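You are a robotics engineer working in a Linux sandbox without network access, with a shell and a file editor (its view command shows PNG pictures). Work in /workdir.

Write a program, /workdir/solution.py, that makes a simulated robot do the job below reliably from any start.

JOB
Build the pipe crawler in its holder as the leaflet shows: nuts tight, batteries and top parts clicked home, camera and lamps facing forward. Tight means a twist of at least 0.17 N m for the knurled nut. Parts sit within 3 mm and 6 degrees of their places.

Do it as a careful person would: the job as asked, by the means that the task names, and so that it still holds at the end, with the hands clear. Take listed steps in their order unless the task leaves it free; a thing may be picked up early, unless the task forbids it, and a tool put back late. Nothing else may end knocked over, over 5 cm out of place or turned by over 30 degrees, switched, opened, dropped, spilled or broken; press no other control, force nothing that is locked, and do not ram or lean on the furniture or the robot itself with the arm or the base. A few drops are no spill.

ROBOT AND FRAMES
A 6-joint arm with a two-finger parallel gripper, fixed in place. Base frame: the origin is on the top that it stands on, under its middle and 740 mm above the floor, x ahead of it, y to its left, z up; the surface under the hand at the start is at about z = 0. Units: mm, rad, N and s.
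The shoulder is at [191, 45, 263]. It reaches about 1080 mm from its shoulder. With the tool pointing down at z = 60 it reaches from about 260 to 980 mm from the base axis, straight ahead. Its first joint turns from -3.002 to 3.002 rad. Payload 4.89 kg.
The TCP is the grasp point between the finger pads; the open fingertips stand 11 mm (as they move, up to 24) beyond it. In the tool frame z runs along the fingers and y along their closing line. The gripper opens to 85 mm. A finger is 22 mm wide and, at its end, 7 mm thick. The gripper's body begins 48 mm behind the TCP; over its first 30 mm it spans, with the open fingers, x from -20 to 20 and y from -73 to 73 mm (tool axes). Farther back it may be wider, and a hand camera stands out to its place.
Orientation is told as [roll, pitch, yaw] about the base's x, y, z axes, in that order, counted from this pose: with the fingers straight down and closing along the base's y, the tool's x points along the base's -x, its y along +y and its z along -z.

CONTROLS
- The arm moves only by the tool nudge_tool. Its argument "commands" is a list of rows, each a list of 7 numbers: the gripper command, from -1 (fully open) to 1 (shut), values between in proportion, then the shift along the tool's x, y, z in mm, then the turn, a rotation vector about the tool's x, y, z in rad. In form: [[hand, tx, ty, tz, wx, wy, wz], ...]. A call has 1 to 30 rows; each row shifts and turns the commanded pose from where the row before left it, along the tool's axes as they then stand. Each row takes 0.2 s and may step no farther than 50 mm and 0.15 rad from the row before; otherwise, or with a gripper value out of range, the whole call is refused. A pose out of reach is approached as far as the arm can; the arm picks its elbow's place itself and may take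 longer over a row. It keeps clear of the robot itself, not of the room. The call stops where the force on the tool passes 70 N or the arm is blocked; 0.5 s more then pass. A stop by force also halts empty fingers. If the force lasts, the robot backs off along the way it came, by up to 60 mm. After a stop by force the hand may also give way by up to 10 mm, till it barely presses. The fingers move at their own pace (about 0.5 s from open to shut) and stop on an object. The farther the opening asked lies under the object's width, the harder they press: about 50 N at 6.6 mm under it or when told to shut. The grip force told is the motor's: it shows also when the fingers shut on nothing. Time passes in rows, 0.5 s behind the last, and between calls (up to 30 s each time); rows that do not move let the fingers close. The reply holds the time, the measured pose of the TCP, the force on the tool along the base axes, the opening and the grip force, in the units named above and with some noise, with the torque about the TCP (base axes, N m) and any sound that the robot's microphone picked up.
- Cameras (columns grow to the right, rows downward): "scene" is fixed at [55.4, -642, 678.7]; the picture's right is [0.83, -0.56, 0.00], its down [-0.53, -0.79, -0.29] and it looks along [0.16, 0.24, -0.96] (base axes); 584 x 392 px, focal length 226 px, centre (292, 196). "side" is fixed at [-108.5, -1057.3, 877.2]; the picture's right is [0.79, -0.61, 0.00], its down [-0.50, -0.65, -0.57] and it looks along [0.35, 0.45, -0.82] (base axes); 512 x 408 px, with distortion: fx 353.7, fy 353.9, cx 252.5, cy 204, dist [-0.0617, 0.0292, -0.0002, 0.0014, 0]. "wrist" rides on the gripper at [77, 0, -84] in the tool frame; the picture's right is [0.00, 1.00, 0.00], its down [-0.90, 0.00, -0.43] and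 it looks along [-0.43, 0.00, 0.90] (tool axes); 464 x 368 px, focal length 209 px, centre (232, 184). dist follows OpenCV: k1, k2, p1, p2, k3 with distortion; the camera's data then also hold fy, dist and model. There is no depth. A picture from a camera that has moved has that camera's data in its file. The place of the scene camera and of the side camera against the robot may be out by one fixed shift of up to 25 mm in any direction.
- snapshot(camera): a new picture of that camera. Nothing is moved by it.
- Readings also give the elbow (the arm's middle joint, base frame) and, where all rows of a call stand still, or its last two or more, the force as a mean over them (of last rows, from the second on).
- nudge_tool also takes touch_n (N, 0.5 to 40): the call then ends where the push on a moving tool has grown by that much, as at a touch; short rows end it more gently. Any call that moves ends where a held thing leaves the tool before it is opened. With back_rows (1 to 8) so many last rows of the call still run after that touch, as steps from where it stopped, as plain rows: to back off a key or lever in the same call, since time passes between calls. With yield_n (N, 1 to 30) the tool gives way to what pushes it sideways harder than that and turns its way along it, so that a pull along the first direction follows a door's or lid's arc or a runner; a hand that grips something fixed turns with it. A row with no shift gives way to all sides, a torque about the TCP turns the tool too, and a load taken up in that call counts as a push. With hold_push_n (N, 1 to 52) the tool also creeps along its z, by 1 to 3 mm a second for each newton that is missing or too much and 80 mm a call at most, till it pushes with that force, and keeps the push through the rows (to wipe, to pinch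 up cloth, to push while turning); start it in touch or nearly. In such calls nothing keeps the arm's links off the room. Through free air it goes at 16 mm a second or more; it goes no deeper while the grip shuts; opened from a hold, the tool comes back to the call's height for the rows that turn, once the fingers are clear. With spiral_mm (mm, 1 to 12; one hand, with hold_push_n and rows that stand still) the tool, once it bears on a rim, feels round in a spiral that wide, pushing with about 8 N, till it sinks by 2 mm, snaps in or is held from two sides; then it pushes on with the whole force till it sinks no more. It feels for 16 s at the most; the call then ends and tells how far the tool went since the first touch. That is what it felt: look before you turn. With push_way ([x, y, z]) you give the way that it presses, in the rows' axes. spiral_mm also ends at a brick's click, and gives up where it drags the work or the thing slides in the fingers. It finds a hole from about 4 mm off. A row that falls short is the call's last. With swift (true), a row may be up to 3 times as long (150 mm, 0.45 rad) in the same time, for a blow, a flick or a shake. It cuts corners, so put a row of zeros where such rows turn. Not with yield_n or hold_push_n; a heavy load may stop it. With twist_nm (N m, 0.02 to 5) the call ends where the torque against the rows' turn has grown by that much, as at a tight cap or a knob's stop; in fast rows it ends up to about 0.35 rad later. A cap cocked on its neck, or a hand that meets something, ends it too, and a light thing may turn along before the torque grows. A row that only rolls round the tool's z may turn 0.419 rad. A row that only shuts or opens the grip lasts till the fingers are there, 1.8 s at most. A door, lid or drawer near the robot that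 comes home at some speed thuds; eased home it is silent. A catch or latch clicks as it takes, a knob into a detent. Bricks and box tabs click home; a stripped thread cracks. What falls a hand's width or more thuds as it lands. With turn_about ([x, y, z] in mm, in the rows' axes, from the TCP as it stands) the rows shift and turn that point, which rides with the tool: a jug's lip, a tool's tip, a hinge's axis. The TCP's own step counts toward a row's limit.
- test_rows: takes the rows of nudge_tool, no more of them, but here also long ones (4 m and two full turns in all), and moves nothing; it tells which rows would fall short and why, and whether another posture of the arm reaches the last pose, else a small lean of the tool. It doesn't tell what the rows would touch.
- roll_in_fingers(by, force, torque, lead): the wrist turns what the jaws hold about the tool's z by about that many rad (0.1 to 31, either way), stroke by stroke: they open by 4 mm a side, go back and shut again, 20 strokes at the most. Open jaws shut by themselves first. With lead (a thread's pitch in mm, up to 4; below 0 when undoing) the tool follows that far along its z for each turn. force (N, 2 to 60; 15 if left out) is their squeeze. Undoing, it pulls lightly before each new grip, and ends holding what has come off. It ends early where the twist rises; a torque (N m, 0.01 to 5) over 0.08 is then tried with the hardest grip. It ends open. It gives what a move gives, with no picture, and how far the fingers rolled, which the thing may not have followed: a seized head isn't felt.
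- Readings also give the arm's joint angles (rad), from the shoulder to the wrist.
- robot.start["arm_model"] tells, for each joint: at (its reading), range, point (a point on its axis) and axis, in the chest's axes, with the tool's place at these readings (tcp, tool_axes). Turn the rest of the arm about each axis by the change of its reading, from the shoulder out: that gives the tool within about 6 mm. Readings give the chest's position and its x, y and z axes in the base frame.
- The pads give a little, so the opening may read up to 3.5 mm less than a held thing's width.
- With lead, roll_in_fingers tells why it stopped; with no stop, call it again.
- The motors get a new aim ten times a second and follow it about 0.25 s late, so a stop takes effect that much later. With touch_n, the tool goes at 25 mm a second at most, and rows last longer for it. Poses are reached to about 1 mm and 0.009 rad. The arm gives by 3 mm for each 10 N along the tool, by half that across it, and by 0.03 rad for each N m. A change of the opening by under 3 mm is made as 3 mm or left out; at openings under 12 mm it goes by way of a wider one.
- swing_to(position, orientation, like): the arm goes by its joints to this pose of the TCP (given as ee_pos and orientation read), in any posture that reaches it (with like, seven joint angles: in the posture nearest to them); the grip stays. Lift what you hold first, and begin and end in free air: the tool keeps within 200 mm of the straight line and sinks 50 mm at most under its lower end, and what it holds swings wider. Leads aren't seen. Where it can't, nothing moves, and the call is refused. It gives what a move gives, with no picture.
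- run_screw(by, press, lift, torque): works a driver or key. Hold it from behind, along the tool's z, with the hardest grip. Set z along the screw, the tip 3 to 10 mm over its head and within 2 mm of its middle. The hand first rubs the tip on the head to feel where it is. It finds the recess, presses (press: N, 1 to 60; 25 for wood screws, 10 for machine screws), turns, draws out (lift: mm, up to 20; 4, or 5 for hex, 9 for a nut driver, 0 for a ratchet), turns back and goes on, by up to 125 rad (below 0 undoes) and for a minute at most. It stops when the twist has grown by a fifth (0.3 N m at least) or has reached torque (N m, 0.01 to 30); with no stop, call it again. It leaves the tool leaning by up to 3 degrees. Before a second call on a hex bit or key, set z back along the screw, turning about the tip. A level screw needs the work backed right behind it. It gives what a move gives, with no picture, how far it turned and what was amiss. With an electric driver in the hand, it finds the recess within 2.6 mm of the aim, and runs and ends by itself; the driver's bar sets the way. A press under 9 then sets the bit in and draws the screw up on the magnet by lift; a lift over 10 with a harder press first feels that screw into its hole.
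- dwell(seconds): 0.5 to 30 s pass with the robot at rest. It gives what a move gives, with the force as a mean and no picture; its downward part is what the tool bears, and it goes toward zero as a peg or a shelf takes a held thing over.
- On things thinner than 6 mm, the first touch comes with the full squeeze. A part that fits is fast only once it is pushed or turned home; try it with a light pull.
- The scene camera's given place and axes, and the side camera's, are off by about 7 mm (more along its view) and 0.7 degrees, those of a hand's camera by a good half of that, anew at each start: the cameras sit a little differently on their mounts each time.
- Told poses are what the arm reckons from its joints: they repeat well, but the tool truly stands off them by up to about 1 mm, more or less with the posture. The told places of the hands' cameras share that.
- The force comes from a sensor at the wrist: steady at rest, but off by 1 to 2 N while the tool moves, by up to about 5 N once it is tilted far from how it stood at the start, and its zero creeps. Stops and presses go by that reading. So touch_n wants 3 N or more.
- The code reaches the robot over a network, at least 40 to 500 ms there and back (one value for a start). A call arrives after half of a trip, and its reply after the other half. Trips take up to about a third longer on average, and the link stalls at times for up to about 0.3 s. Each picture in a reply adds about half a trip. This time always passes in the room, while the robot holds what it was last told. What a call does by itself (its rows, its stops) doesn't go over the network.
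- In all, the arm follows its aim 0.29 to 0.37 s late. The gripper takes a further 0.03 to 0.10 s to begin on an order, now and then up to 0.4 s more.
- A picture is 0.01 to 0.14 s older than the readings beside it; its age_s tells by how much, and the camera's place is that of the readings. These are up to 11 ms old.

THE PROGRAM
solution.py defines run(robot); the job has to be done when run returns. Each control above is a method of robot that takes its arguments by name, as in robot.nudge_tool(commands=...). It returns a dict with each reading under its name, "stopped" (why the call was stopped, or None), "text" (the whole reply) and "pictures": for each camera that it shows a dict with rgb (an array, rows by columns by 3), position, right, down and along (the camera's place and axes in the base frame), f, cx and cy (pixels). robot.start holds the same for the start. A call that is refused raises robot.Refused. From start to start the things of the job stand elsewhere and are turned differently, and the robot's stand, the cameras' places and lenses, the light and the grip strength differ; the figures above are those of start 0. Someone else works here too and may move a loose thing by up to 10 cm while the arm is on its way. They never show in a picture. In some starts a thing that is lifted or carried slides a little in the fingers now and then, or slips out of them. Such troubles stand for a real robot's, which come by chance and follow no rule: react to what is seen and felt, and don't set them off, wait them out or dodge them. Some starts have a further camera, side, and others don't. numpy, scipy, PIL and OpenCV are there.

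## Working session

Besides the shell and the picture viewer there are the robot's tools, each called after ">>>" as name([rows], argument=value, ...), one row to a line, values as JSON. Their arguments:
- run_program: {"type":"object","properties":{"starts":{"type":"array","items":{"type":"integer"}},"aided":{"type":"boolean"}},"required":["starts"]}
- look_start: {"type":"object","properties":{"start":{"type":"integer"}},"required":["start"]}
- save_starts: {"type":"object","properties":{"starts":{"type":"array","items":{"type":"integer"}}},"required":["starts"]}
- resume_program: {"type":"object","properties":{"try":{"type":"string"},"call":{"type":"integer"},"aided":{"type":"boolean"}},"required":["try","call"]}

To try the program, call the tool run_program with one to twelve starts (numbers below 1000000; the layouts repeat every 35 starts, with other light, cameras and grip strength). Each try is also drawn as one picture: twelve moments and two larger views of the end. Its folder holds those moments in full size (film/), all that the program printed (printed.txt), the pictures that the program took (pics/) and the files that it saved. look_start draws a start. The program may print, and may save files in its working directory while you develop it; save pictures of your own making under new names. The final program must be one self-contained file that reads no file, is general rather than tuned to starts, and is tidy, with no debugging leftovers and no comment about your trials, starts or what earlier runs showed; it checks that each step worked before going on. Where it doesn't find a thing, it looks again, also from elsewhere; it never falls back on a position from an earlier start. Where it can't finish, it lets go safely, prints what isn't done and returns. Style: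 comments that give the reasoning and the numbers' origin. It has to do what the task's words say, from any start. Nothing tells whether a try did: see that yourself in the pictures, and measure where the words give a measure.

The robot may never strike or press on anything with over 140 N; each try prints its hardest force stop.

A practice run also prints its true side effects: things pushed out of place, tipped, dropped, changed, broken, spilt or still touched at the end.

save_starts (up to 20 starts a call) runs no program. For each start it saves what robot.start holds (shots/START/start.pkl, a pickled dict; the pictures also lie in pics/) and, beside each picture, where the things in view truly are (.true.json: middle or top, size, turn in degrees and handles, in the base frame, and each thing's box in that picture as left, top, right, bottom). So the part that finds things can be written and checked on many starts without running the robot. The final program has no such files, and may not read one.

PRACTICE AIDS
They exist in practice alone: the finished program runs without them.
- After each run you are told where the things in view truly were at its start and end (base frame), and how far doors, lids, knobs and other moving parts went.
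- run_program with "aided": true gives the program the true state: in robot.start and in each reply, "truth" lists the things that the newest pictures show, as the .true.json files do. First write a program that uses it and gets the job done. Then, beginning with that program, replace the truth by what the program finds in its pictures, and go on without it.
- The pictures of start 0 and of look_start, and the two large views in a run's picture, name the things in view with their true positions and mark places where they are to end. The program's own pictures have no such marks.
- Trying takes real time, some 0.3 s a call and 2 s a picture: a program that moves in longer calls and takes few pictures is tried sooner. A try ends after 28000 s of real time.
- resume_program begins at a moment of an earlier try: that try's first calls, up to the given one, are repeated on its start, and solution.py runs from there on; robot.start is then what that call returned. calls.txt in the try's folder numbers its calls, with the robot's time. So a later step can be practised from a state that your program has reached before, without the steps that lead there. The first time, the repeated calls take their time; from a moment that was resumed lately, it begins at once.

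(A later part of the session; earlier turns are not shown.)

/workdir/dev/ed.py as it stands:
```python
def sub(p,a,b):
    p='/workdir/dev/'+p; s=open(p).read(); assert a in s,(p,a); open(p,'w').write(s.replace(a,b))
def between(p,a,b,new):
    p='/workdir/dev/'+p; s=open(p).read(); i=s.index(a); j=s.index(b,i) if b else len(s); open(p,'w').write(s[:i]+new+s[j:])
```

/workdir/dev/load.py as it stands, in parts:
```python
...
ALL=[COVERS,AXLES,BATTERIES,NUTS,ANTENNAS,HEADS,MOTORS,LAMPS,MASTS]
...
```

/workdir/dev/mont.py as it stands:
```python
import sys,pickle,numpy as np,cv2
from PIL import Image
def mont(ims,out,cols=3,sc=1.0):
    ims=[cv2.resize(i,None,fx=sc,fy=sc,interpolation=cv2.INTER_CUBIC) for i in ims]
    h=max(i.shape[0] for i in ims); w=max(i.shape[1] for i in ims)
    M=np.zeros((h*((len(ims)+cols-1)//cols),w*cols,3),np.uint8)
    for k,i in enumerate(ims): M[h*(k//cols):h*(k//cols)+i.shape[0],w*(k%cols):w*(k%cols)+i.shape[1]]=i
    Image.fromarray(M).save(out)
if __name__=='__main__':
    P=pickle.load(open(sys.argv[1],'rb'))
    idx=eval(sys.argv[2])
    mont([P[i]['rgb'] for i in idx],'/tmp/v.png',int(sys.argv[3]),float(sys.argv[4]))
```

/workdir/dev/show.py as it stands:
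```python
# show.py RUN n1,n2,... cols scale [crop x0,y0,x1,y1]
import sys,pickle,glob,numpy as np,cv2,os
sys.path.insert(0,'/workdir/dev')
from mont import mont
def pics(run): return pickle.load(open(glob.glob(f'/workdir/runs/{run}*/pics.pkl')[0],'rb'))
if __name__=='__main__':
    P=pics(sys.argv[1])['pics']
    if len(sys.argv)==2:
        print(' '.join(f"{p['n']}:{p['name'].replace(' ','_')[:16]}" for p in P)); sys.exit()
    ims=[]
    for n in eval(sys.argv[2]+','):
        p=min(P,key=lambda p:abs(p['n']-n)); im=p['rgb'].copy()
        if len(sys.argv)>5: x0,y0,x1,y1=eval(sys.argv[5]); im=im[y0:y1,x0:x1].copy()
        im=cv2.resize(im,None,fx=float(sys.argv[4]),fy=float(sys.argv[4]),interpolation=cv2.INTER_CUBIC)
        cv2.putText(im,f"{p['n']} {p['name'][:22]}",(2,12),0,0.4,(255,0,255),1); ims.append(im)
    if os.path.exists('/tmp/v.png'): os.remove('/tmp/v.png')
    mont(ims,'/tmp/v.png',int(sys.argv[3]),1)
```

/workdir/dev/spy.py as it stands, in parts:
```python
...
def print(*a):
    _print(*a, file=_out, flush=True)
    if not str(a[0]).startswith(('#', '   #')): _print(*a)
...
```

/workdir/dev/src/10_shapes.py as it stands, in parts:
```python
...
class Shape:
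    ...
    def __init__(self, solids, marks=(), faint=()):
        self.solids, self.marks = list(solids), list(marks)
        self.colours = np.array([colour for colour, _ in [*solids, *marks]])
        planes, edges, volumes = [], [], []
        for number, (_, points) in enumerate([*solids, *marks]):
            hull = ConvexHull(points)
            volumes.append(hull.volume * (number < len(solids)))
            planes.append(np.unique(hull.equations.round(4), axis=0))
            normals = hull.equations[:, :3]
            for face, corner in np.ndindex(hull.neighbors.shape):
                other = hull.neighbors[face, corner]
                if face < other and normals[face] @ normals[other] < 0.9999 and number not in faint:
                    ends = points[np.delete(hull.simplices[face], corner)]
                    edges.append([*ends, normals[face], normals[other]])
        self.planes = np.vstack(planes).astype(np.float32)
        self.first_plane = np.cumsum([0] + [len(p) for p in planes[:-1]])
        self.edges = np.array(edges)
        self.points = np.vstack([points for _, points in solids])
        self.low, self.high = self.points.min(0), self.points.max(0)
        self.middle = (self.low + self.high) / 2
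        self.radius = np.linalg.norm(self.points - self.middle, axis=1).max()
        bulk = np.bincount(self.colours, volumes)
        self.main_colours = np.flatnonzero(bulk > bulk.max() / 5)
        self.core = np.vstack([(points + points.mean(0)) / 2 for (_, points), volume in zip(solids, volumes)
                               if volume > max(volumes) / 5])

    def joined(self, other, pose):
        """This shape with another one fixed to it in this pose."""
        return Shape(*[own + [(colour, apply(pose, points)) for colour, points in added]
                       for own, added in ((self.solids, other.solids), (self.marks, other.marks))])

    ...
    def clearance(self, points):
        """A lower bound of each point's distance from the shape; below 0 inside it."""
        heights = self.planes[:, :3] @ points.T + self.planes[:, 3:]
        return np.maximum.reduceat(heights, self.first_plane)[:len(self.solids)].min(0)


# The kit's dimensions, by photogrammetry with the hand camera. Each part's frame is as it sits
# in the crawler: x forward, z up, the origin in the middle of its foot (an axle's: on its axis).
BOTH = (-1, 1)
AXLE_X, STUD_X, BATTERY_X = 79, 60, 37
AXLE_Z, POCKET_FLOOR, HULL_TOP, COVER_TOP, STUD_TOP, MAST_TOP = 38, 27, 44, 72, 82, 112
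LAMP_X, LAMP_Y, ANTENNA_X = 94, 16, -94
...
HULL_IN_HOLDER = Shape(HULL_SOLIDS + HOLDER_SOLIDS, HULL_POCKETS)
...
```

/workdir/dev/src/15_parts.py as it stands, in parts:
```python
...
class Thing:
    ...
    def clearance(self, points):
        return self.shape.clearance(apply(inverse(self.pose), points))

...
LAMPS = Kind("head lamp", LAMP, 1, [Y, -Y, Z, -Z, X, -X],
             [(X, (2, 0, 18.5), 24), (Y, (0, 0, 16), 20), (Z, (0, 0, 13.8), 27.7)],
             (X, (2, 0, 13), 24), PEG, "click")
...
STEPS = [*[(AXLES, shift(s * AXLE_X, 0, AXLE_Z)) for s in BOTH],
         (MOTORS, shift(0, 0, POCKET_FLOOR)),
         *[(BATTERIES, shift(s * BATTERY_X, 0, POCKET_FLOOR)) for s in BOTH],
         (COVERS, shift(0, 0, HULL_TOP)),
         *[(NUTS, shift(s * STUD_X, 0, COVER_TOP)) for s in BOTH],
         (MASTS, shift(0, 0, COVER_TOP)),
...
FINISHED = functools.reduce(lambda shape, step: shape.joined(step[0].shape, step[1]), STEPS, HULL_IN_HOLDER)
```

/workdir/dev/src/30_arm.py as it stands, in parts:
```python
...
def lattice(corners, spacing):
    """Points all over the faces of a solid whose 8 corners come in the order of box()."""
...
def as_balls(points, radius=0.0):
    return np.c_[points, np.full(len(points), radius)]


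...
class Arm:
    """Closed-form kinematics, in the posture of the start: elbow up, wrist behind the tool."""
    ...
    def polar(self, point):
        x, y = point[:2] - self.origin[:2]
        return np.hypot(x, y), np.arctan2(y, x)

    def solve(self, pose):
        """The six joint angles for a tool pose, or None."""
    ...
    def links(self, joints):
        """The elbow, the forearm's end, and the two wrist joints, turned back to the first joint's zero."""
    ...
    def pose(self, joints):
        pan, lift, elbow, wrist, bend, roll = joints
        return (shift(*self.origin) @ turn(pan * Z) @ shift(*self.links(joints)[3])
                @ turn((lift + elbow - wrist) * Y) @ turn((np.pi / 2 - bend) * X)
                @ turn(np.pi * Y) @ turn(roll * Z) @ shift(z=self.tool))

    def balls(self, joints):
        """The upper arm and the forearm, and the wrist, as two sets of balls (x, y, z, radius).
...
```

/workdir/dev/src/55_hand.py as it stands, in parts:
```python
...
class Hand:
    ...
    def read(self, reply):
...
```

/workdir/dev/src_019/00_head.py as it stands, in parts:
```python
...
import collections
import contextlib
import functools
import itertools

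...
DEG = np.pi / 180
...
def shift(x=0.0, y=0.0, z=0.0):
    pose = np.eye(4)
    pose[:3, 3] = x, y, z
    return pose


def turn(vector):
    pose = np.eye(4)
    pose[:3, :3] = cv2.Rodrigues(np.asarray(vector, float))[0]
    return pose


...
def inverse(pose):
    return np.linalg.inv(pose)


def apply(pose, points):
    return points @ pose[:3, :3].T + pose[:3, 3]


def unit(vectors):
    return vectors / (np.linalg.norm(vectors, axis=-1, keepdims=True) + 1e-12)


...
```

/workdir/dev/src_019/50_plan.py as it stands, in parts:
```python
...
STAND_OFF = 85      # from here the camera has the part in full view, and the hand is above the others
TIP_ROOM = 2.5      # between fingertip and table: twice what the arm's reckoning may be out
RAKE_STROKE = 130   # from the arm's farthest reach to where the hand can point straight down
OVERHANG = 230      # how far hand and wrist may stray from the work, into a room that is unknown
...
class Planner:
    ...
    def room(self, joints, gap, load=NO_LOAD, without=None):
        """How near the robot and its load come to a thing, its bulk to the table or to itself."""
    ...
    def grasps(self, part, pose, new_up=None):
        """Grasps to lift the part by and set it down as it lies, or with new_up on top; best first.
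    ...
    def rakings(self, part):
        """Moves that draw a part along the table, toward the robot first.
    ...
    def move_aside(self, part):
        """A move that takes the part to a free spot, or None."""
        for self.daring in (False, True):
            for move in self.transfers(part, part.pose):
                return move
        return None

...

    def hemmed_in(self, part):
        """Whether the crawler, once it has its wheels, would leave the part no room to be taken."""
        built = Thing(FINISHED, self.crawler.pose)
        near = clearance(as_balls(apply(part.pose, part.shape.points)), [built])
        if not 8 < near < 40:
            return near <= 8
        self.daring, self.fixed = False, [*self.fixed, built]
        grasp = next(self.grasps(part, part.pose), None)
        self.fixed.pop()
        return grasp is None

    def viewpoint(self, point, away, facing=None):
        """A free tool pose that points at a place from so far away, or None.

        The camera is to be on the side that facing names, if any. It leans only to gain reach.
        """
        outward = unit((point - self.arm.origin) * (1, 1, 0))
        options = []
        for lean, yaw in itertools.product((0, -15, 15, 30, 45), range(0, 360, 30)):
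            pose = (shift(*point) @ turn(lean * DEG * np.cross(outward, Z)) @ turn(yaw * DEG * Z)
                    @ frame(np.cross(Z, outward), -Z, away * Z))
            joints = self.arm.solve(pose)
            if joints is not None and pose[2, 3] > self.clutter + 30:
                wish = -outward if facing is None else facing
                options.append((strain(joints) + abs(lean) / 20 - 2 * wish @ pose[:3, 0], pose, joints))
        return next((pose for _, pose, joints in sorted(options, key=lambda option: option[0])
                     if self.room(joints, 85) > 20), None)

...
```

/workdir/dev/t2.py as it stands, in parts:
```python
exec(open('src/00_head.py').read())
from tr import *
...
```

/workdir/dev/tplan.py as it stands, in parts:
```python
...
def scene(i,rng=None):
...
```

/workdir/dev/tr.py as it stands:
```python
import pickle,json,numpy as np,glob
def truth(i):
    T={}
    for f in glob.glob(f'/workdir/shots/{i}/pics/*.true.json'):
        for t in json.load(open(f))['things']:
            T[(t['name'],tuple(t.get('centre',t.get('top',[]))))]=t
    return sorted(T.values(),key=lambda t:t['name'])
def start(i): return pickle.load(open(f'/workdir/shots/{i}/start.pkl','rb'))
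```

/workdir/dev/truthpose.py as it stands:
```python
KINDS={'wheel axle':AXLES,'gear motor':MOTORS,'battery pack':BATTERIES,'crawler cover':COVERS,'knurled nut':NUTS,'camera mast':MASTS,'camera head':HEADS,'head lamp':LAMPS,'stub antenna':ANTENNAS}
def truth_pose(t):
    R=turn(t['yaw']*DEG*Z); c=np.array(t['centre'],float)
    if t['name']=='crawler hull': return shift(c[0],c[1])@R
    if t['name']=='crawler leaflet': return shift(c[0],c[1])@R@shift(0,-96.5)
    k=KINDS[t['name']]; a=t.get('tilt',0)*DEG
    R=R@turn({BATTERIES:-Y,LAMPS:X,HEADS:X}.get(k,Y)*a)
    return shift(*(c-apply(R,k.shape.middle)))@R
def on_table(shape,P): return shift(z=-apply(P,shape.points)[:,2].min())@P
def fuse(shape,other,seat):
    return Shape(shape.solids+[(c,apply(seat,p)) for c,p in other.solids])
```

View /tmp/v1.png

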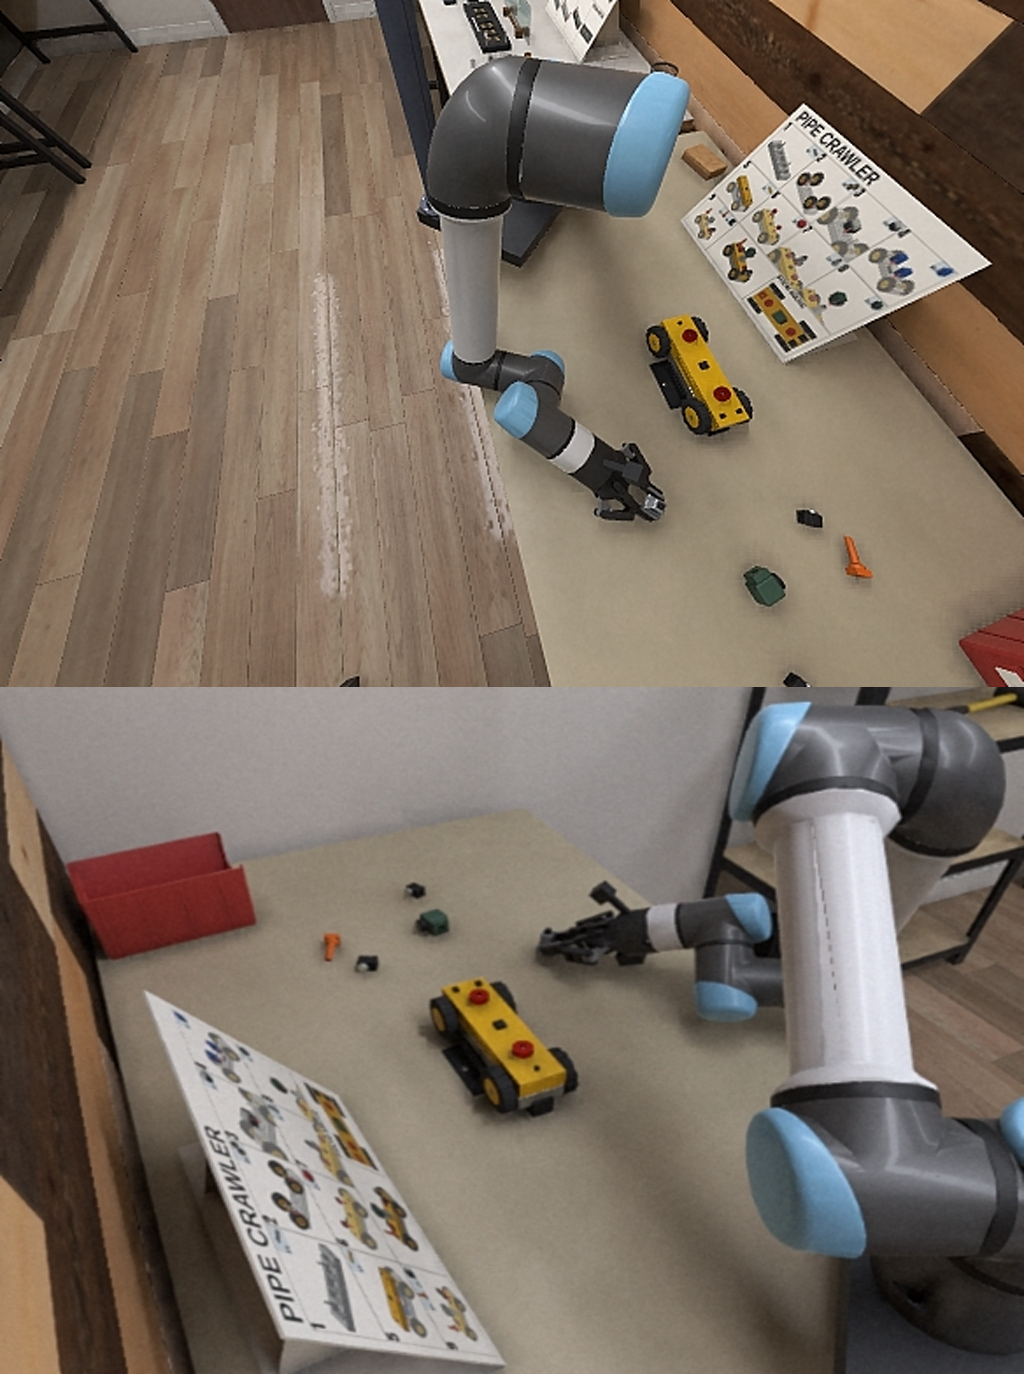

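View /workdir/runs/023_start204/film/11_1124s.png

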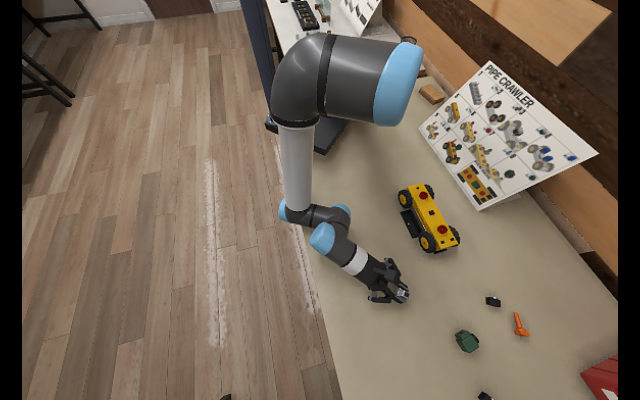

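```bash
cd /workdir/dev; cat > tlow.py <<'EOF'
exec(open('load.py').read())
import re
rows=[]
for d in sorted(glob.glob('/workdir/runs/01[1-9]_start*')):
    if not os.path.exists(d+'/pics.pkl') or not os.path.exists(d+'/log.txt'): continue
    D=pickle.load(open(d+'/pics.pkl','rb')); arm=Arm(D['start']); log=open(d+'/log.txt').read()
    takes=[int(n) for n in re.findall(r'^#(\d+) t=\d+ take',log,re.M)]
    for p in D['pics']:
        tag=p.get('name','')
        kind='take' if 'locate' in tag.split('/')[-1] and any(0<t-p['n']<=4 for t in takes) else 'set' if tag.split('/')[-1].startswith('carry') else None
        if not kind: continue
        top=p['ee']; end=shift(*-STAND_OFF*unit(Z-top[:3,2]))@top; q=arm.solve(end)
        if q is None or end[2,2]<-0.95: continue
        rows.append(dict(run=d[-12:],n=p['n'],kind=kind,q=q,arm=arm,crawler=p['crawler'],seated=p['seated'],loose=p['loose'],end=end))
pickle.dump([{k:v for k,v in r.items() if k!='arm'} for r in rows],open('/tmp/low.pkl','wb'))
print(len(rows))
EOF
python3 tlow.py; ./py <<'EOF'
exec(open('load.py').read())
R=pickle.load(open('/tmp/low.pkl','rb')); arm=Arm(start(0))
def parts(q):
    T=shift(*arm.origin)@turn(q[0]*Z); knee,end,beside,cross=[apply(T,x) for x in arm.links(q)]
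    return knee,end,beside,cross
def hyp(q):
    knee,end,beside,cross=parts(q); f=unit(end-knee); b=unit(beside-cross)
    return dict(A1=(end,80),A2=(end+41*f,40),B0=(beside,80),B1=(beside+60*b,49),B2=(beside+78*b,40))
qc=np.array([-1.304,1.093,1.787,3.419,0.494,2.168])
print({k:round(c[2]-r,1) for k,(c,r) in hyp(qc).items()})
K={k.name:k for k in ALL}
shapes=[HULL_IN_HOLDER]
for k,s in STEPS: shapes.append(shapes[-1].joined(k.shape,s))
for k in ('A1','A2','B0','B1','B2'):
    out=[]
    for r in R:
        c,rad=hyp(r['q'])[k]; ball=np.array([[*c,rad]])
        things=[Thing(shapes[r['seated']],r['crawler'])]+[Thing(K[a].shape,b) for a,b in r['loose'] if b is not None]
        out.append((round(c[2]-rad,1),round(clearance(ball,things),1),r['run'],r['n'],r['kind'],r['q'].round(2),c.round()))
    print(k); 
    for o in sorted(out,key=lambda o:o[0])[:5]: print('  table',*o)
    for o in sorted(out,key=lambda o:o[1])[:4]: print('  thing',*o)
EOF
```

```text
70
{'A1': np.float64(-0.4), 'A2': np.float64(0.0), 'B0': np.float64(-0.4), 'B1': np.float64(-0.2), 'B2': np.float64(-0.4)}
A1
  table 30.6 40.0 016_start187 114 take [-0.9   0.98  2.07  3.87  1.32  2.91] [ 302. -307.  111.]
  table 51.1 16.4 015_start141 34 take [-0.88  1.42  0.68  2.68  0.88  2.63] [ 543. -585.  131.]
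  table 60.4 18.6 016_start187 319 take [-0.58  1.62  0.21  2.56  1.67  0.11] [ 734. -438.  140.]
  table 60.5 40.0 016_start185 331 take [-0.83  1.62  0.22  2.56  1.71  0.16] [ 602. -593.  140.]
  table 61.0 29.9 016_start191 198 take [-0.89  1.49  0.49  2.71  1.55 -0.01] [ 555. -608.  141.]
  thing 75.8 -11.5 016_start191 228 take [-0.54  1.18  1.15  2.86  2.1   0.72] [ 642. -348.  156.]
  thing 131.9 -5.3 014_start113 330 take [-0.15  0.95  1.48  2.75  1.94  0.84] [655. -89. 212.]
  thing 99.6 4.2 014_start108 330 take [-0.49  1.03  1.42  2.95  1.2  -0.59] [ 600. -291.  180.]
  thing 97.3 10.2 016_start185 206 take [-0.43  1.14  1.16  2.58  2.26  1.15] [ 677. -283.  177.]
A2
  table 29.8 40.0 016_start187 114 take [-0.9   0.98  2.07  3.87  1.32  2.91] [ 305. -310.   70.]
  table 70.4 35.4 015_start141 34 take [-0.88  1.42  0.68  2.68  0.88  2.63] [ 565. -613.  110.]
  table 84.7 40.0 016_start191 198 take [-0.89  1.49  0.49  2.71  1.55 -0.01] [ 579. -637.  125.]
  table 85.6 40.0 015_start145 48 take [-0.65  1.47  0.52  2.71  1.76  0.22] [ 710. -496.  126.]
  table 87.7 0.4 016_start191 228 take [-0.54  1.18  1.15  2.86  2.1   0.72] [ 668. -363.  128.]
  thing 87.7 0.4 016_start191 228 take [-0.54  1.18  1.15  2.86  2.1   0.72] [ 668. -363.  128.]
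  thing 107.9 16.3 014_start108 330 take [-0.49  1.03  1.42  2.95  1.2  -0.59] [ 623. -304.  148.]
  thing 140.7 19.5 014_start113 330 take [-0.15  0.95  1.48  2.75  1.94  0.84] [681. -92. 181.]
  thing 110.0 22.8 016_start185 206 take [-0.43  1.14  1.16  2.58  2.26  1.15] [ 705. -295.  150.]
B0
  table 30.6 12.2 016_start187 114 take [-0.9   0.98  2.07  3.87  1.32  2.91] [ 408. -224.  111.]
  table 51.1 7.4 015_start141 34 take [-0.88  1.42  0.68  2.68  0.88  2.63] [ 646. -500.  131.]
  table 60.4 -8.7 016_start187 319 take [-0.58  1.62  0.21  2.56  1.67  0.11] [ 807. -326.  140.]
  table 60.5 40.0 016_start185 331 take [-0.83  1.62  0.22  2.56  1.71  0.16] [ 701. -502.  140.]
  table 61.0 40.0 016_start191 198 take [-0.89  1.49  0.49  2.71  1.55 -0.01] [ 659. -524.  141.]
  thing 99.6 -17.1 014_start108 330 take [-0.49  1.03  1.42  2.95  1.2  -0.59] [ 663. -173.  180.]
  thing 60.4 -8.7 016_start187 319 take [-0.58  1.62  0.21  2.56  1.67  0.11] [ 807. -326.  140.]
  thing 127.7 6.6 016_start187 275 take [-0.76  0.81  1.84  3.01  1.92  0.74] [ 509. -241.  208.]
  thing 51.1 7.4 015_start141 34 take [-0.88  1.42  0.68  2.68  0.88  2.63] [ 646. -500.  131.]
B1
  table 17.4 40.0 016_start187 114 take [-0.9   0.98  2.07  3.87  1.32  2.91] [ 383. -192.   66.]
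  table 49.1 14.8 015_start141 34 take [-0.88  1.42  0.68  2.68  0.88  2.63] [ 614. -461.   98.]
  table 51.4 -18.1 016_start187 319 take [-0.58  1.62  0.21  2.56  1.67  0.11] [ 769. -302.  100.]
  table 51.8 40.0 016_start191 198 take [-0.89  1.49  0.49  2.71  1.55 -0.01] [ 631. -489.  101.]
  table 51.9 40.0 016_start185 331 take [-0.83  1.62  0.22  2.56  1.71  0.16] [ 670. -469.  101.]
  thing 51.4 -18.1 016_start187 319 take [-0.58  1.62  0.21  2.56  1.67  0.11] [ 769. -302.  100.]
  thing 102.2 -2.8 014_start108 330 take [-0.49  1.03  1.42  2.95  1.2  -0.59] [ 617. -148.  151.]
  thing 54.4 10.4 015_start145 48 take [-0.65  1.47  0.52  2.71  1.76  0.22] [ 726. -339.  103.]
  thing 49.1 14.8 015_start141 34 take [-0.88  1.42  0.68  2.68  0.88  2.63] [ 614. -461.   98.]
B2
  table 13.2 40.0 016_start187 114 take [-0.9   0.98  2.07  3.87  1.32  2.91] [ 375. -182.   53.]
  table 48.2 21.0 015_start141 34 take [-0.88  1.42  0.68  2.68  0.88  2.63] [ 605. -450.   88.]
  table 48.4 -11.9 016_start187 319 take [-0.58  1.62  0.21  2.56  1.67  0.11] [ 758. -294.   88.]
  table 48.8 28.5 016_start191 198 take [-0.89  1.49  0.49  2.71  1.55 -0.01] [ 622. -479.   89.]
  table 49.1 38.4 016_start185 331 take [-0.83  1.62  0.22  2.56  1.71  0.16] [ 661. -459.   89.]
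  thing 48.4 -11.9 016_start187 319 take [-0.58  1.62  0.21  2.56  1.67  0.11] [ 758. -294.   88.]
  thing 102.7 1.5 014_start108 330 take [-0.49  1.03  1.42  2.95  1.2  -0.59] [ 603. -141.  143.]
  thing 51.7 7.7 015_start145 48 take [-0.65  1.47  0.52  2.71  1.76  0.22] [ 715. -331.   92.]
  thing 48.2 21.0 015_start141 34 take [-0.88  1.42  0.68  2.68  0.88  2.63] [ 605. -450.   88.]
```

```bash
cd /workdir/dev; ./py <<'EOF'
exec(open('load.py').read())
from scipy.optimize import nnls
R=pickle.load(open('/tmp/low.pkl','rb')); arm=Arm(start(0))
def parts(q):
    T=shift(*arm.origin)@turn(q[0]*Z); return [apply(T,x) for x in arm.links(q)]
def hyp(q):
    knee,end,beside,cross=parts(q); f=unit(end-knee); b=unit(beside-cross)
    return dict(A1=(end,80),A2=(end+41*f,40),B0=(beside,80),B1=(beside+60*b,49),B2=(beside+78*b,40),old=(beside+20*b,48),new=(beside+60*b,56))
def exact(c,thing):
    p=apply(inverse(thing.pose),c); best=1e9
    for _,pts in thing.shape.solids:
        A=np.vstack([(pts-p).T,1e4*np.ones(len(pts))]); w,_=nnls(A,np.r_[0,0,0,1e4]); best=min(best,np.linalg.norm(w@pts/w.sum()-p))
    return best
shapes=[HULL_IN_HOLDER]
for k,s in STEPS: shapes.append(shapes[-1].joined(k.shape,s))
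for r in R:
    if (r['run'],r['n']) in [('016_start187',319),('014_start108',330),('016_start191',228),('014_start113',330)]:
        T=Thing(shapes[r['seated']],r['crawler'])
        print(r['run'],r['seated'],{k:(round(float(T.clearance(c[None])[0]-rad),1),round(exact(c,T)-rad,1)) for k,(c,rad) in hyp(r['q']).items()})
EOF
```

```text
014_start108 12 {'A1': (4.2, np.float64(4.8)), 'A2': (16.3, np.float64(21.7)), 'B0': (-17.1, np.float64(10.0)), 'B1': (-2.8, np.float64(-2.0)), 'B2': (1.5, np.float64(1.5)), 'old': (9.9, np.float64(25.3)), 'new': (-9.8, np.float64(-9.0))}
014_start113 11 {'A1': (-5.3, np.float64(-3.6)), 'A2': (19.5, np.float64(31.3)), 'B0': (10.7, np.float64(15.4)), 'B1': (22.8, np.float64(32.3)), 'B2': (33.1, np.float64(40.8)), 'old': (34.6, np.float64(39.0)), 'new': (15.8, np.float64(25.3))}
016_start187 12 {'A1': (18.6, np.float64(37.3)), 'A2': (92.4, np.float64(107.1)), 'B0': (-8.7, np.float64(26.3)), 'B1': (-18.1, np.float64(0.8)), 'B2': (-11.9, np.float64(-4.7)), 'old': (8.7, np.float64(38.9)), 'new': (-25.1, np.float64(-6.2))}
016_start191 8 {'A1': (-11.5, np.float64(-10.6)), 'A2': (0.4, np.float64(10.6)), 'B0': (7.9, np.float64(32.8)), 'B1': (28.1, np.float64(44.9)), 'B2': (27.7, np.float64(46.0)), 'old': (36.5, np.float64(59.3)), 'new': (21.1, np.float64(37.9))}
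```

```bash
cd /workdir/dev; rm -rf src_020b; cp -r src src_020b; ./py <<'EOF'
from ed import *
between('src/50_plan.py','    def hemmed_in(self, part):','    def viewpoint(','''    def hemmed_in(self, part):
        """Whether the finished crawler would be in the way: of the fingers, or of a wrist that has to lie low."""
        built = Thing(FINISHED, self.crawler.pose)
        near = clearance(as_balls(apply(part.pose, part.shape.points)), [built])
        far_out = self.arm.polar(part.middle)[0] > UPRIGHT_REACH
        if near <= 8 or (near >= 40 and not far_out):
            return near <= 8
        later = copy.copy(self)
        later.daring, later.crawler, later.loose = False, built, [] if far_out else self.loose
        return not any(later.grasps(part, part.pose)) and not (far_out and any(later.rakings(part)))

''')
sub('src/50_plan.py','RAKE_STROKE = 130 ','UPRIGHT_REACH = 900     # from the first joint\'s axis; farther out the hand has to lean\nRAKE_STROKE = 130 ')
sub('src/00_head.py','import contextlib\n','import contextlib\nimport copy\n')
EOF
sed -n '/def hemmed_in/,/def viewpoint/p' src/50_plan.py; cat > tfar.py <<'EOF'
exec(open('load.py').read())
exec(open('tplan.py').read().split("if __name__")[0])
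P,s=scene(12)
lamps=[p for p in P.loose if p.kind is LAMPS]
part=max(lamps,key=lambda l:P.arm.polar(l.middle)[0])
p0=part.pose.copy(); c=part.middle*(1,1,0)
for yaw in range(0,360,20):
    part.pose=shift(*c)@turn(yaw*DEG*Z)@shift(*-c)@p0
    t=time.time(); h=P.hemmed_in(part); t1=time.time(); m=P.move_aside(part)
    print(yaw, h, m and (P.daring, m.grasp.width, round(m.grasp.play,1), round(P.room(P.arm.solve(m.source@m.grasp.tool),m.grasp.opening,without=part),1)), round(t1-t,1), round(time.time()-t1,1))
EOF
python3 tfar.py
```

```text
    def hemmed_in(self, part):
        """Whether the finished crawler would be in the way: of the fingers, or of a wrist that has to lie low."""
        built = Thing(FINISHED, self.crawler.pose)
        near = clearance(as_balls(apply(part.pose, part.shape.points)), [built])
        far_out = self.arm.polar(part.middle)[0] > UPRIGHT_REACH
        if near <= 8 or (near >= 40 and not far_out):
            return near <= 8
        later = copy.copy(self)
        later.daring, later.crawler, later.loose = False, built, [] if far_out else self.loose
        return not any(later.grasps(part, part.pose)) and not (far_out and any(later.rakings(part)))

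    def viewpoint(self, point, away, facing=None):
0 True (True, 24, np.float64(11.5), np.float64(12.6)) 0.3 0.4
20 True (True, 27.7, np.float64(7.7), np.float64(3.2)) 0.3 0.4
40 True (True, 27.7, np.float64(0.0), np.float64(2.5)) 0.3 0.4
60 True (False, 27.7, 0, np.float64(10.0)) 0.3 0.1
80 True (True, 27.7, np.float64(7.7), np.float64(12.5)) 0.3 0.3
100 True (True, 24, np.float64(11.5), np.float64(3.8)) 0.3 0.4
120 True (True, 24, np.float64(3.8), np.float64(3.0)) 0.3 0.4
140 True (False, 24, 0, np.float64(7.4)) 0.3 0.1
160 True (True, 24, np.float64(7.7), np.float64(6.1)) 0.3 0.3
180 True None 0.3 0.3
200 True (True, 27.7, np.float64(7.7), np.float64(3.2)) 0.3 0.3
220 True (True, 27.7, np.float64(0.0), np.float64(2.5)) 0.3 0.3
240 True (True, 27.7, np.float64(3.8), np.float64(6.6)) 0.3 0.3
260 True (True, 27.7, np.float64(11.5), np.float64(5.4)) 0.3 0.4
280 True (True, 24, np.float64(7.7), np.float64(22.8)) 0.3 0.4
300 True (False, 24, 0, np.float64(21.9)) 0.3 0.1
320 True (False, 24, 0, np.float64(7.5)) 0.3 0.1
340 True (True, 24, np.float64(3.8), np.float64(12.6)) 0.3 0.3
```

```bash
cd /workdir/dev; cat > /tmp/x.py <<'EOF'
exec(open('load.py').read())
exec(open('tplan.py').read().split("if __name__")[0])
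P,s=scene(12)
lamps=[p for p in P.loose if p.kind is LAMPS]
part=max(lamps,key=lambda l:P.arm.polar(l.middle)[0])
p0=part.pose.copy(); c=part.middle*(1,1,0)
old=clearance
def exactish(shape,points):
    h=np.maximum.reduceat(shape.planes[:, :3] @ points.T + shape.planes[:, 3:], shape.first_plane)[:len(shape.solids)]
    lo=np.array([p.min(0) for _,p in shape.solids])[:,None]; hi=np.array([p.max(0) for _,p in shape.solids])[:,None]
    o=np.linalg.norm(np.maximum(0,np.maximum(lo-points,points-hi)),axis=2)
    return np.where(o>0,np.maximum(h,o),h).min(0)
def clearance(balls,things):
    big=balls[balls[:,3]>30]; least=old(balls[balls[:,3]<=30],things)
    for t in things:
        if len(big): least=min(least,(exactish(t.shape,apply(inverse(t.pose),big[:,:3]))-big[:,3]).min())
    return least
for yaw in range(0,360,20):
    part.pose=shift(*c)@turn(yaw*DEG*Z)@shift(*-c)@p0
    t=time.time(); h=P.hemmed_in(part); t1=time.time(); m=P.move_aside(part)
    print(yaw, h, m and (P.daring, m.grasp.width, round(m.grasp.play,1), round(P.room(P.arm.solve(m.source@m.grasp.tool),m.grasp.opening,without=part),1)), round(t1-t,1), round(time.time()-t1,1))
EOF
python3 /tmp/x.py
```

```text
Traceback (most recent call last):
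  File "/tmp/x.py", line 1, in <module>
    exec(open('load.py').read())
    ~~~~^^^^^^^^^^^^^^^^^^^^^^^^
  File "<string>", line 4, in <module>
ModuleNotFoundError: No module named 'tr'
```

```bash
cd /workdir/dev; ./py < /tmp/x.py
```

```text
0 True (True, 27.7, np.float64(7.7), np.float64(12.1)) 0.3 0.3
20 True (False, 27.7, 0, np.float64(12.5)) 0.3 0.1
40 True (False, 27.7, 0, np.float64(11.1)) 0.3 0.1
60 False (False, 27.7, 0, np.float64(7.2)) 0.1 0.2
80 True (True, 27.7, np.float64(7.7), np.float64(5.6)) 0.3 0.3
100 True (True, 24, np.float64(7.7), np.float64(11.3)) 0.3 0.3
120 True (False, 24, 0, np.float64(11.8)) 0.3 0.1
140 True (False, 24, 0, np.float64(12.6)) 0.3 0.2
160 True (True, 24, np.float64(3.8), np.float64(4.1)) 0.3 0.3
180 True (True, 27.7, np.float64(7.7), np.float64(12.5)) 0.3 0.3
200 True (False, 27.7, 0, np.float64(12.5)) 0.3 0.1
220 True (False, 27.7, 0, np.float64(11.1)) 0.3 0.1
240 True (True, 27.7, np.float64(0.0), np.float64(5.5)) 0.3 0.3
260 True (True, 24, np.float64(7.7), np.float64(7.4)) 0.3 0.3
280 True (False, 24, 0, np.float64(11.5)) 0.3 0.2
300 True (False, 24, 0, np.float64(7.2)) 0.3 0.1
320 True (False, 24, 0, np.float64(11.3)) 0.3 0.1
340 True (True, 24, np.float64(3.8), np.float64(12.6)) 0.3 0.4
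```

```bash
cd /workdir/dev; ./py <<'EOF'
from ed import *
sub('src/10_shapes.py','''        """A lower bound of each point's distance from the shape; below 0 inside it."""
        heights = self.planes[:, :3] @ points.T + self.planes[:, 3:]
        return np.maximum.reduceat(heights, self.first_plane)[:len(self.solids)].min(0)
''','''        """A lower bound of each point's distance from the shape; below 0 inside it.

        Close by it goes by the faces' planes, which errs on the safe side round a corner: so no corner
        slips between the points of a 14 mm lattice. Farther off, the solids' boxes tell more nearly.
        """
        heights = self.planes[:, :3] @ points.T + self.planes[:, 3:]
        heights = np.maximum.reduceat(heights, self.first_plane)[:len(self.solids)]
        off_box = np.linalg.norm(points - np.clip(points, *self.boxes), axis=2)
        return np.where(off_box > 14, np.maximum(heights, off_box), heights).min(0)
''')
sub('src/10_shapes.py','''        self.low, self.high = self.points.min(0), self.points.max(0)
''','''        self.boxes = np.array([[[bound(points, 0)] for _, points in solids] for bound in (np.min, np.max)])
        self.low, self.high = self.points.min(0), self.points.max(0)
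''')
EOF
python3 tfar.py | head -30; (python3 tplan.py "range(0,35,2)" 3 > /tmp/e3.txt &  python3 tplan.py "range(1,35,2)" 3 > /tmp/o3.txt; wait); cat /tmp/e3.txt /tmp/o3.txt | grep -v "no hull"
```

```text
0 True (True, 27.7, np.float64(7.7), np.float64(12.1)) 0.5 0.4
20 True (False, 27.7, 0, np.float64(12.5)) 0.4 0.1
40 True (False, 27.7, 0, np.float64(12.5)) 0.4 0.1
60 False (False, 27.7, 0, np.float64(7.2)) 0.1 0.1
80 True (True, 27.7, np.float64(7.7), np.float64(5.6)) 0.4 0.3
100 True (True, 24, np.float64(7.7), np.float64(12.3)) 0.3 0.3
120 True (False, 24, 0, np.float64(11.8)) 0.4 0.1
140 True (False, 24, 0, np.float64(12.6)) 0.4 0.1
160 True (True, 24, np.float64(3.8), np.float64(4.1)) 0.4 0.3
180 True (True, 27.7, np.float64(7.7), np.float64(12.5)) 0.4 0.3
200 True (False, 27.7, 0, np.float64(12.5)) 0.4 0.1
220 True (False, 27.7, 0, np.float64(12.5)) 0.4 0.1
240 True (True, 27.7, np.float64(0.0), np.float64(5.5)) 0.4 0.3
260 True (True, 24, np.float64(7.7), np.float64(7.4)) 0.4 0.3
280 True (False, 24, 0, np.float64(11.5)) 0.4 0.1
300 True (False, 24, 0, np.float64(7.2)) 0.4 0.1
320 True (False, 24, 0, np.float64(12.6)) 0.4 0.1
340 True (True, 24, np.float64(3.8), np.float64(12.6)) 0.5 0.3
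0 36.1s 1213211123323 ['eff battery pack 3.4 r=400']
4 33.1s 1112221122332 []
6 20.0s 1212211123323 []
10 35.0s 1113211232323 ['aside head lamp True']
12 32.6s 1213312132332 ['aside head lamp True', 'ROUTE antenna']
14 25.9s 1223211122232 ['aside battery pack True']
18 23.7s 1113312122323 ['aside knurled nut True']
20 28.5s 1112221123323 ['aside gear motor True']
22 14.2s 1112211132323 ['aside battery pack True']
26 16.8s 1112211132232 []
28 6.2s 1212211123222 []
32 6.5s 1113211132322 []
34 10.9s 1213312122232 []
1 31.0s 1112311132332 ['aside battery pack True']
3 21.1s 1113211122223 ['aside wheel axle True']
11 26.9s 1113211132322 []
13 33.8s 1112211223332 ['aside antenna True']
15 17.3s 1213311122223 []
21 18.9s 1112311123332 []
23 39.5s 1112311132332 []
25 22.3s 1112212233323 []
27 24.7s 1112222232322 []
33 21.3s 1122311122222 []
```

```bash
cd /workdir/dev; diff -r src src_020b | head -60; cat src/35_fit.py
```

```text
diff -r src/00_head.py src_020b/00_head.py
12d11
< import copy
diff -r src/10_shapes.py src_020b/10_shapes.py
51d50
<         self.boxes = np.array([[[bound(points, 0)] for _, points in solids] for bound in (np.min, np.max)])
92,96c91
<         """A lower bound of each point's distance from the shape; below 0 inside it.
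< 
<         Close by it goes by the faces' planes, which errs on the safe side round a corner: so no corner
<         slips between the points of a 14 mm lattice. Farther off, the solids' boxes tell more nearly.
<         """
---
>         """A lower bound of each point's distance from the shape; below 0 inside it."""
98,100c93
<         heights = np.maximum.reduceat(heights, self.first_plane)[:len(self.solids)]
<         off_box = np.linalg.norm(points - np.clip(points, *self.boxes), axis=2)
<         return np.where(off_box > 14, np.maximum(heights, off_box), heights).min(0)
---
>         return np.maximum.reduceat(heights, self.first_plane)[:len(self.solids)].min(0)
diff -r src/50_plan.py src_020b/50_plan.py
11d10
< UPRIGHT_REACH = 900     # from the first joint's axis; farther out the hand has to lean
276c275
<         """Whether the finished crawler would be in the way: of the fingers, or of a wrist that has to lie low."""
---
>         """Whether the crawler, once it has its wheels, would leave the part no room to be taken."""
279,280c278
<         far_out = self.arm.polar(part.middle)[0] > UPRIGHT_REACH
<         if near <= 8 or (near >= 40 and not far_out):
---
>         if not 8 < near < 40:
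282,284c280,283
<         later = copy.copy(self)
<         later.daring, later.crawler, later.loose = False, built, [] if far_out else self.loose
<         return not any(later.grasps(part, part.pose)) and not (far_out and any(later.rakings(part)))
---
>         self.daring, self.fixed = False, [*self.fixed, built]
>         grasp = next(self.grasps(part, part.pose), None)
>         self.fixed.pop()
>         return grasp is None
# ------------------------------------------------------------------- fitting shapes to pictures

# How far a pose may be out before a fit: shifts along and turns about x, y and z.
ON_TABLE = np.array([30, 30, 0.3, 0.01, 0.01, 0.5])
UPRIGHT = np.array([30, 30, 8, 0.01, 0.01, 0.5])
ANYHOW = np.array([30, 30, 30, 0.5, 0.5, 0.5])
MOUNTING = np.array([4, 4, 4, 0.008, 0.008, 0.008])         # as given for the hand camera


@functools.lru_cache(maxsize=None)
def gripper_shape(gap):
    """What the hand camera sees of the gripper, widened by 1.5 mm to take in its blurred rim."""
    solids = [*finger_solids(gap), box(24, 36, (-90, -50))]
    return Shape([(BLACK, (solid[:, None] + box(1.5, 1.5, 1.5)).reshape(-1, 3)) for solid in solids])


def screw(pose, motion, axes):
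    """The pose, shifted along and turned about the axes of a frame."""
    return axes @ shift(*motion[:3]) @ turn(motion[3:]) @ inverse(axes) @ pose


def camera_pose(picture):
    pose = shift(*picture["position"])
    pose[:3, :3] = np.c_[picture["right"], picture["down"], picture["along"]]
    return pose


class View:
    """A picture with its camera's pose, and the parts of the robot that may be in it."""

    def __init__(self, picture, error=np.eye(4), robot=()):
        self.told = camera_pose(picture)
        self.pose = self.told @ error
        self.robot = list(robot)
        self.rgb = picture["rgb"].astype(np.float32)
        self.size = np.array(self.rgb.shape[1::-1])
        # The given centre counts from the first pixel's corner, not from its middle.
        self.focal, self.centre = picture["f"], np.array([picture["cx"], picture["cy"]]) - 0.5

    @property
    def eye(self):
        return self.pose[:3, 3]

    def project(self, points):
        local = (points - self.eye) @ self.pose[:3, :3]
        return local[..., :2] / np.maximum(local[..., 2:], 1) * self.focal + self.centre

    def rays(self, pixels):
        """Through each pixel, one step of depth long."""
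        return np.c_[(pixels - self.centre) / self.focal, np.ones(len(pixels))] @ self.pose[:3, :3].T

    def depth(self, points):
        return (points - self.eye) @ self.pose[:3, 2]

    def frames(self, pixels):
        return np.all((pixels > 2) & (pixels < self.size - 3), axis=-1)

    def passes(self, rays, thing):
        """Which rays go through the ball round the thing."""
        ahead = thing.middle - self.eye
        return ahead @ ahead - np.maximum(unit(rays) @ ahead, 0) ** 2 < thing.shape.radius ** 2

    def nearest(self, pixels, things):
        """The depth at which each pixel meets the robot or one of the things."""
        rays, depth = self.rays(pixels), np.full(len(pixels), np.inf)
        for thing in [*self.robot, *things]:
            near = self.passes(rays, thing)
            if near.any():
                depth[near] = np.minimum(depth[near], thing.hit(self.eye, rays[near])[0])
        return depth

    def sees(self, points, things=()):
        pixels = self.project(points)
        return self.frames(pixels) & (self.depth(points) > 20) & (self.depth(points) < self.nearest(pixels, things))

    @staticmethod
    def sample(image, pixels):
        """The image's values at an array of (column, row) pairs, with two leading axes."""
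        return cv2.remap(image, pixels.astype(np.float32), None, cv2.INTER_LINEAR, borderMode=cv2.BORDER_REPLICATE)

    def edges(self, thing, reach, others):
        """Pairs points of the thing's outline with the picture's edges up to reach pixels away.

        Gives the points, the change of their pixel across the edge for each mm that they move,
        how many pixels they miss the edge by, and how sure that edge is (0 to 1).
        """
        mm_per_pixel = np.linalg.norm(thing.middle - self.eye) / self.focal
        points, ways = thing.shape.outline(apply(inverse(thing.pose), self.eye),
                                           max(2 * mm_per_pixel, thing.shape.radius / 30))
        points, ways = apply(thing.pose, points), ways @ thing.pose[:3, :3].T
        seen = self.sees(points, others)
        if not seen.any():
            return np.zeros((0, 3)), np.zeros((0, 3)), np.zeros(0), np.zeros(0)
        points, pixels = points[seen], self.project(points[seen])
        along = unit(self.project(points + 0.1 * ways[seen]) - pixels)
        across = along[:, ::-1] * (1, -1)
        steps = np.arange(-reach - 1, reach + 1.01, 0.25)
        line = pixels[:, None] + steps[:, None] * across[:, None]
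        profile = sum(self.sample(self.rgb, line + k * along[:, None]) for k in (-1, 0, 1)) / 3
        contrast = np.linalg.norm(profile[:, 6:] - profile[:, :-6], axis=2)
        before, here, after = contrast[:, :-2], contrast[:, 1:-1], contrast[:, 2:]
        # A strong edge wins, but only up to a point: a nearer one of fair contrast goes first.
        merit = np.sqrt(here) * (here >= after) * (here > before) * np.exp(-(steps[4:-4] / reach) ** 2)
        best = np.arange(len(points)), merit.argmax(1)
        misses = steps[4:-4][best[1]] + (before - after)[best] / 8 / np.minimum(
            (before - 2 * here + after)[best], -1e-3)
        slopes = np.c_[across * self.focal, -(across * (pixels - self.centre)).sum(1)] @ self.pose[:3, :3].T
        sureness = ramp(here[best], 6, 20) * (merit[best] > 0)
        return points, slopes / self.depth(points)[:, None], np.clip(misses, -reach, reach), sureness


def fit(thing, views, slack=ON_TABLE, others=(), reaches=(4, 2.5, 1.5, 1.5), mounting=None):
    """Moves the thing till its outline lies on the pictures' edges; gives the share that does.

    With a mounting slack, the camera's place on the hand is corrected along with it.
    """
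    axes = shift(*thing.middle)
    prior = np.r_[slack, np.full(6, 1e-6) if mounting is None else mounting] ** -2.0
    moved, share = np.zeros(12), 0.0
    for reach in reaches:
        rows = [np.zeros((0, 15))]
        for view in views:
            points, slopes, misses, sureness = view.edges(thing, reach, others)
            rates = [np.c_[slopes @ at[:3, :3], np.cross(points - at[:3, 3], slopes) @ at[:3, :3]]
                     for at in (axes, view.pose)]
            # Neighbouring points err alike, by about half a pixel: a view counts as 40 points at most.
            rows.append(np.c_[rates[0], -rates[1], misses, sureness, 4 * sureness * 40 / max(len(points), 40)])
        rows = np.vstack(rows)
        if len(rows) < 8:
            return 0.0
        rates, (misses, sureness, weights), step = rows[:, :12], rows[:, 12:].T, np.zeros(12)
        for width in (reach, reach / 2, reach / 3):
            weighted = rates.T * weights / (1 + ((misses - rates @ step) / width) ** 2) ** 2
            step = np.linalg.solve(weighted @ rates + np.diag(prior), weighted @ misses - prior * moved)
        moved += step
        thing.pose, axes = screw(thing.pose, step[:6], axes), shift(*axes[:3, :3] @ step[:3]) @ axes
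        if mounting is not None:
            for view in views:
                view.pose = screw(view.pose, step[6:], view.pose)
        share = np.mean(sureness * np.exp(-(misses - rates @ step) ** 2))
    return share
```

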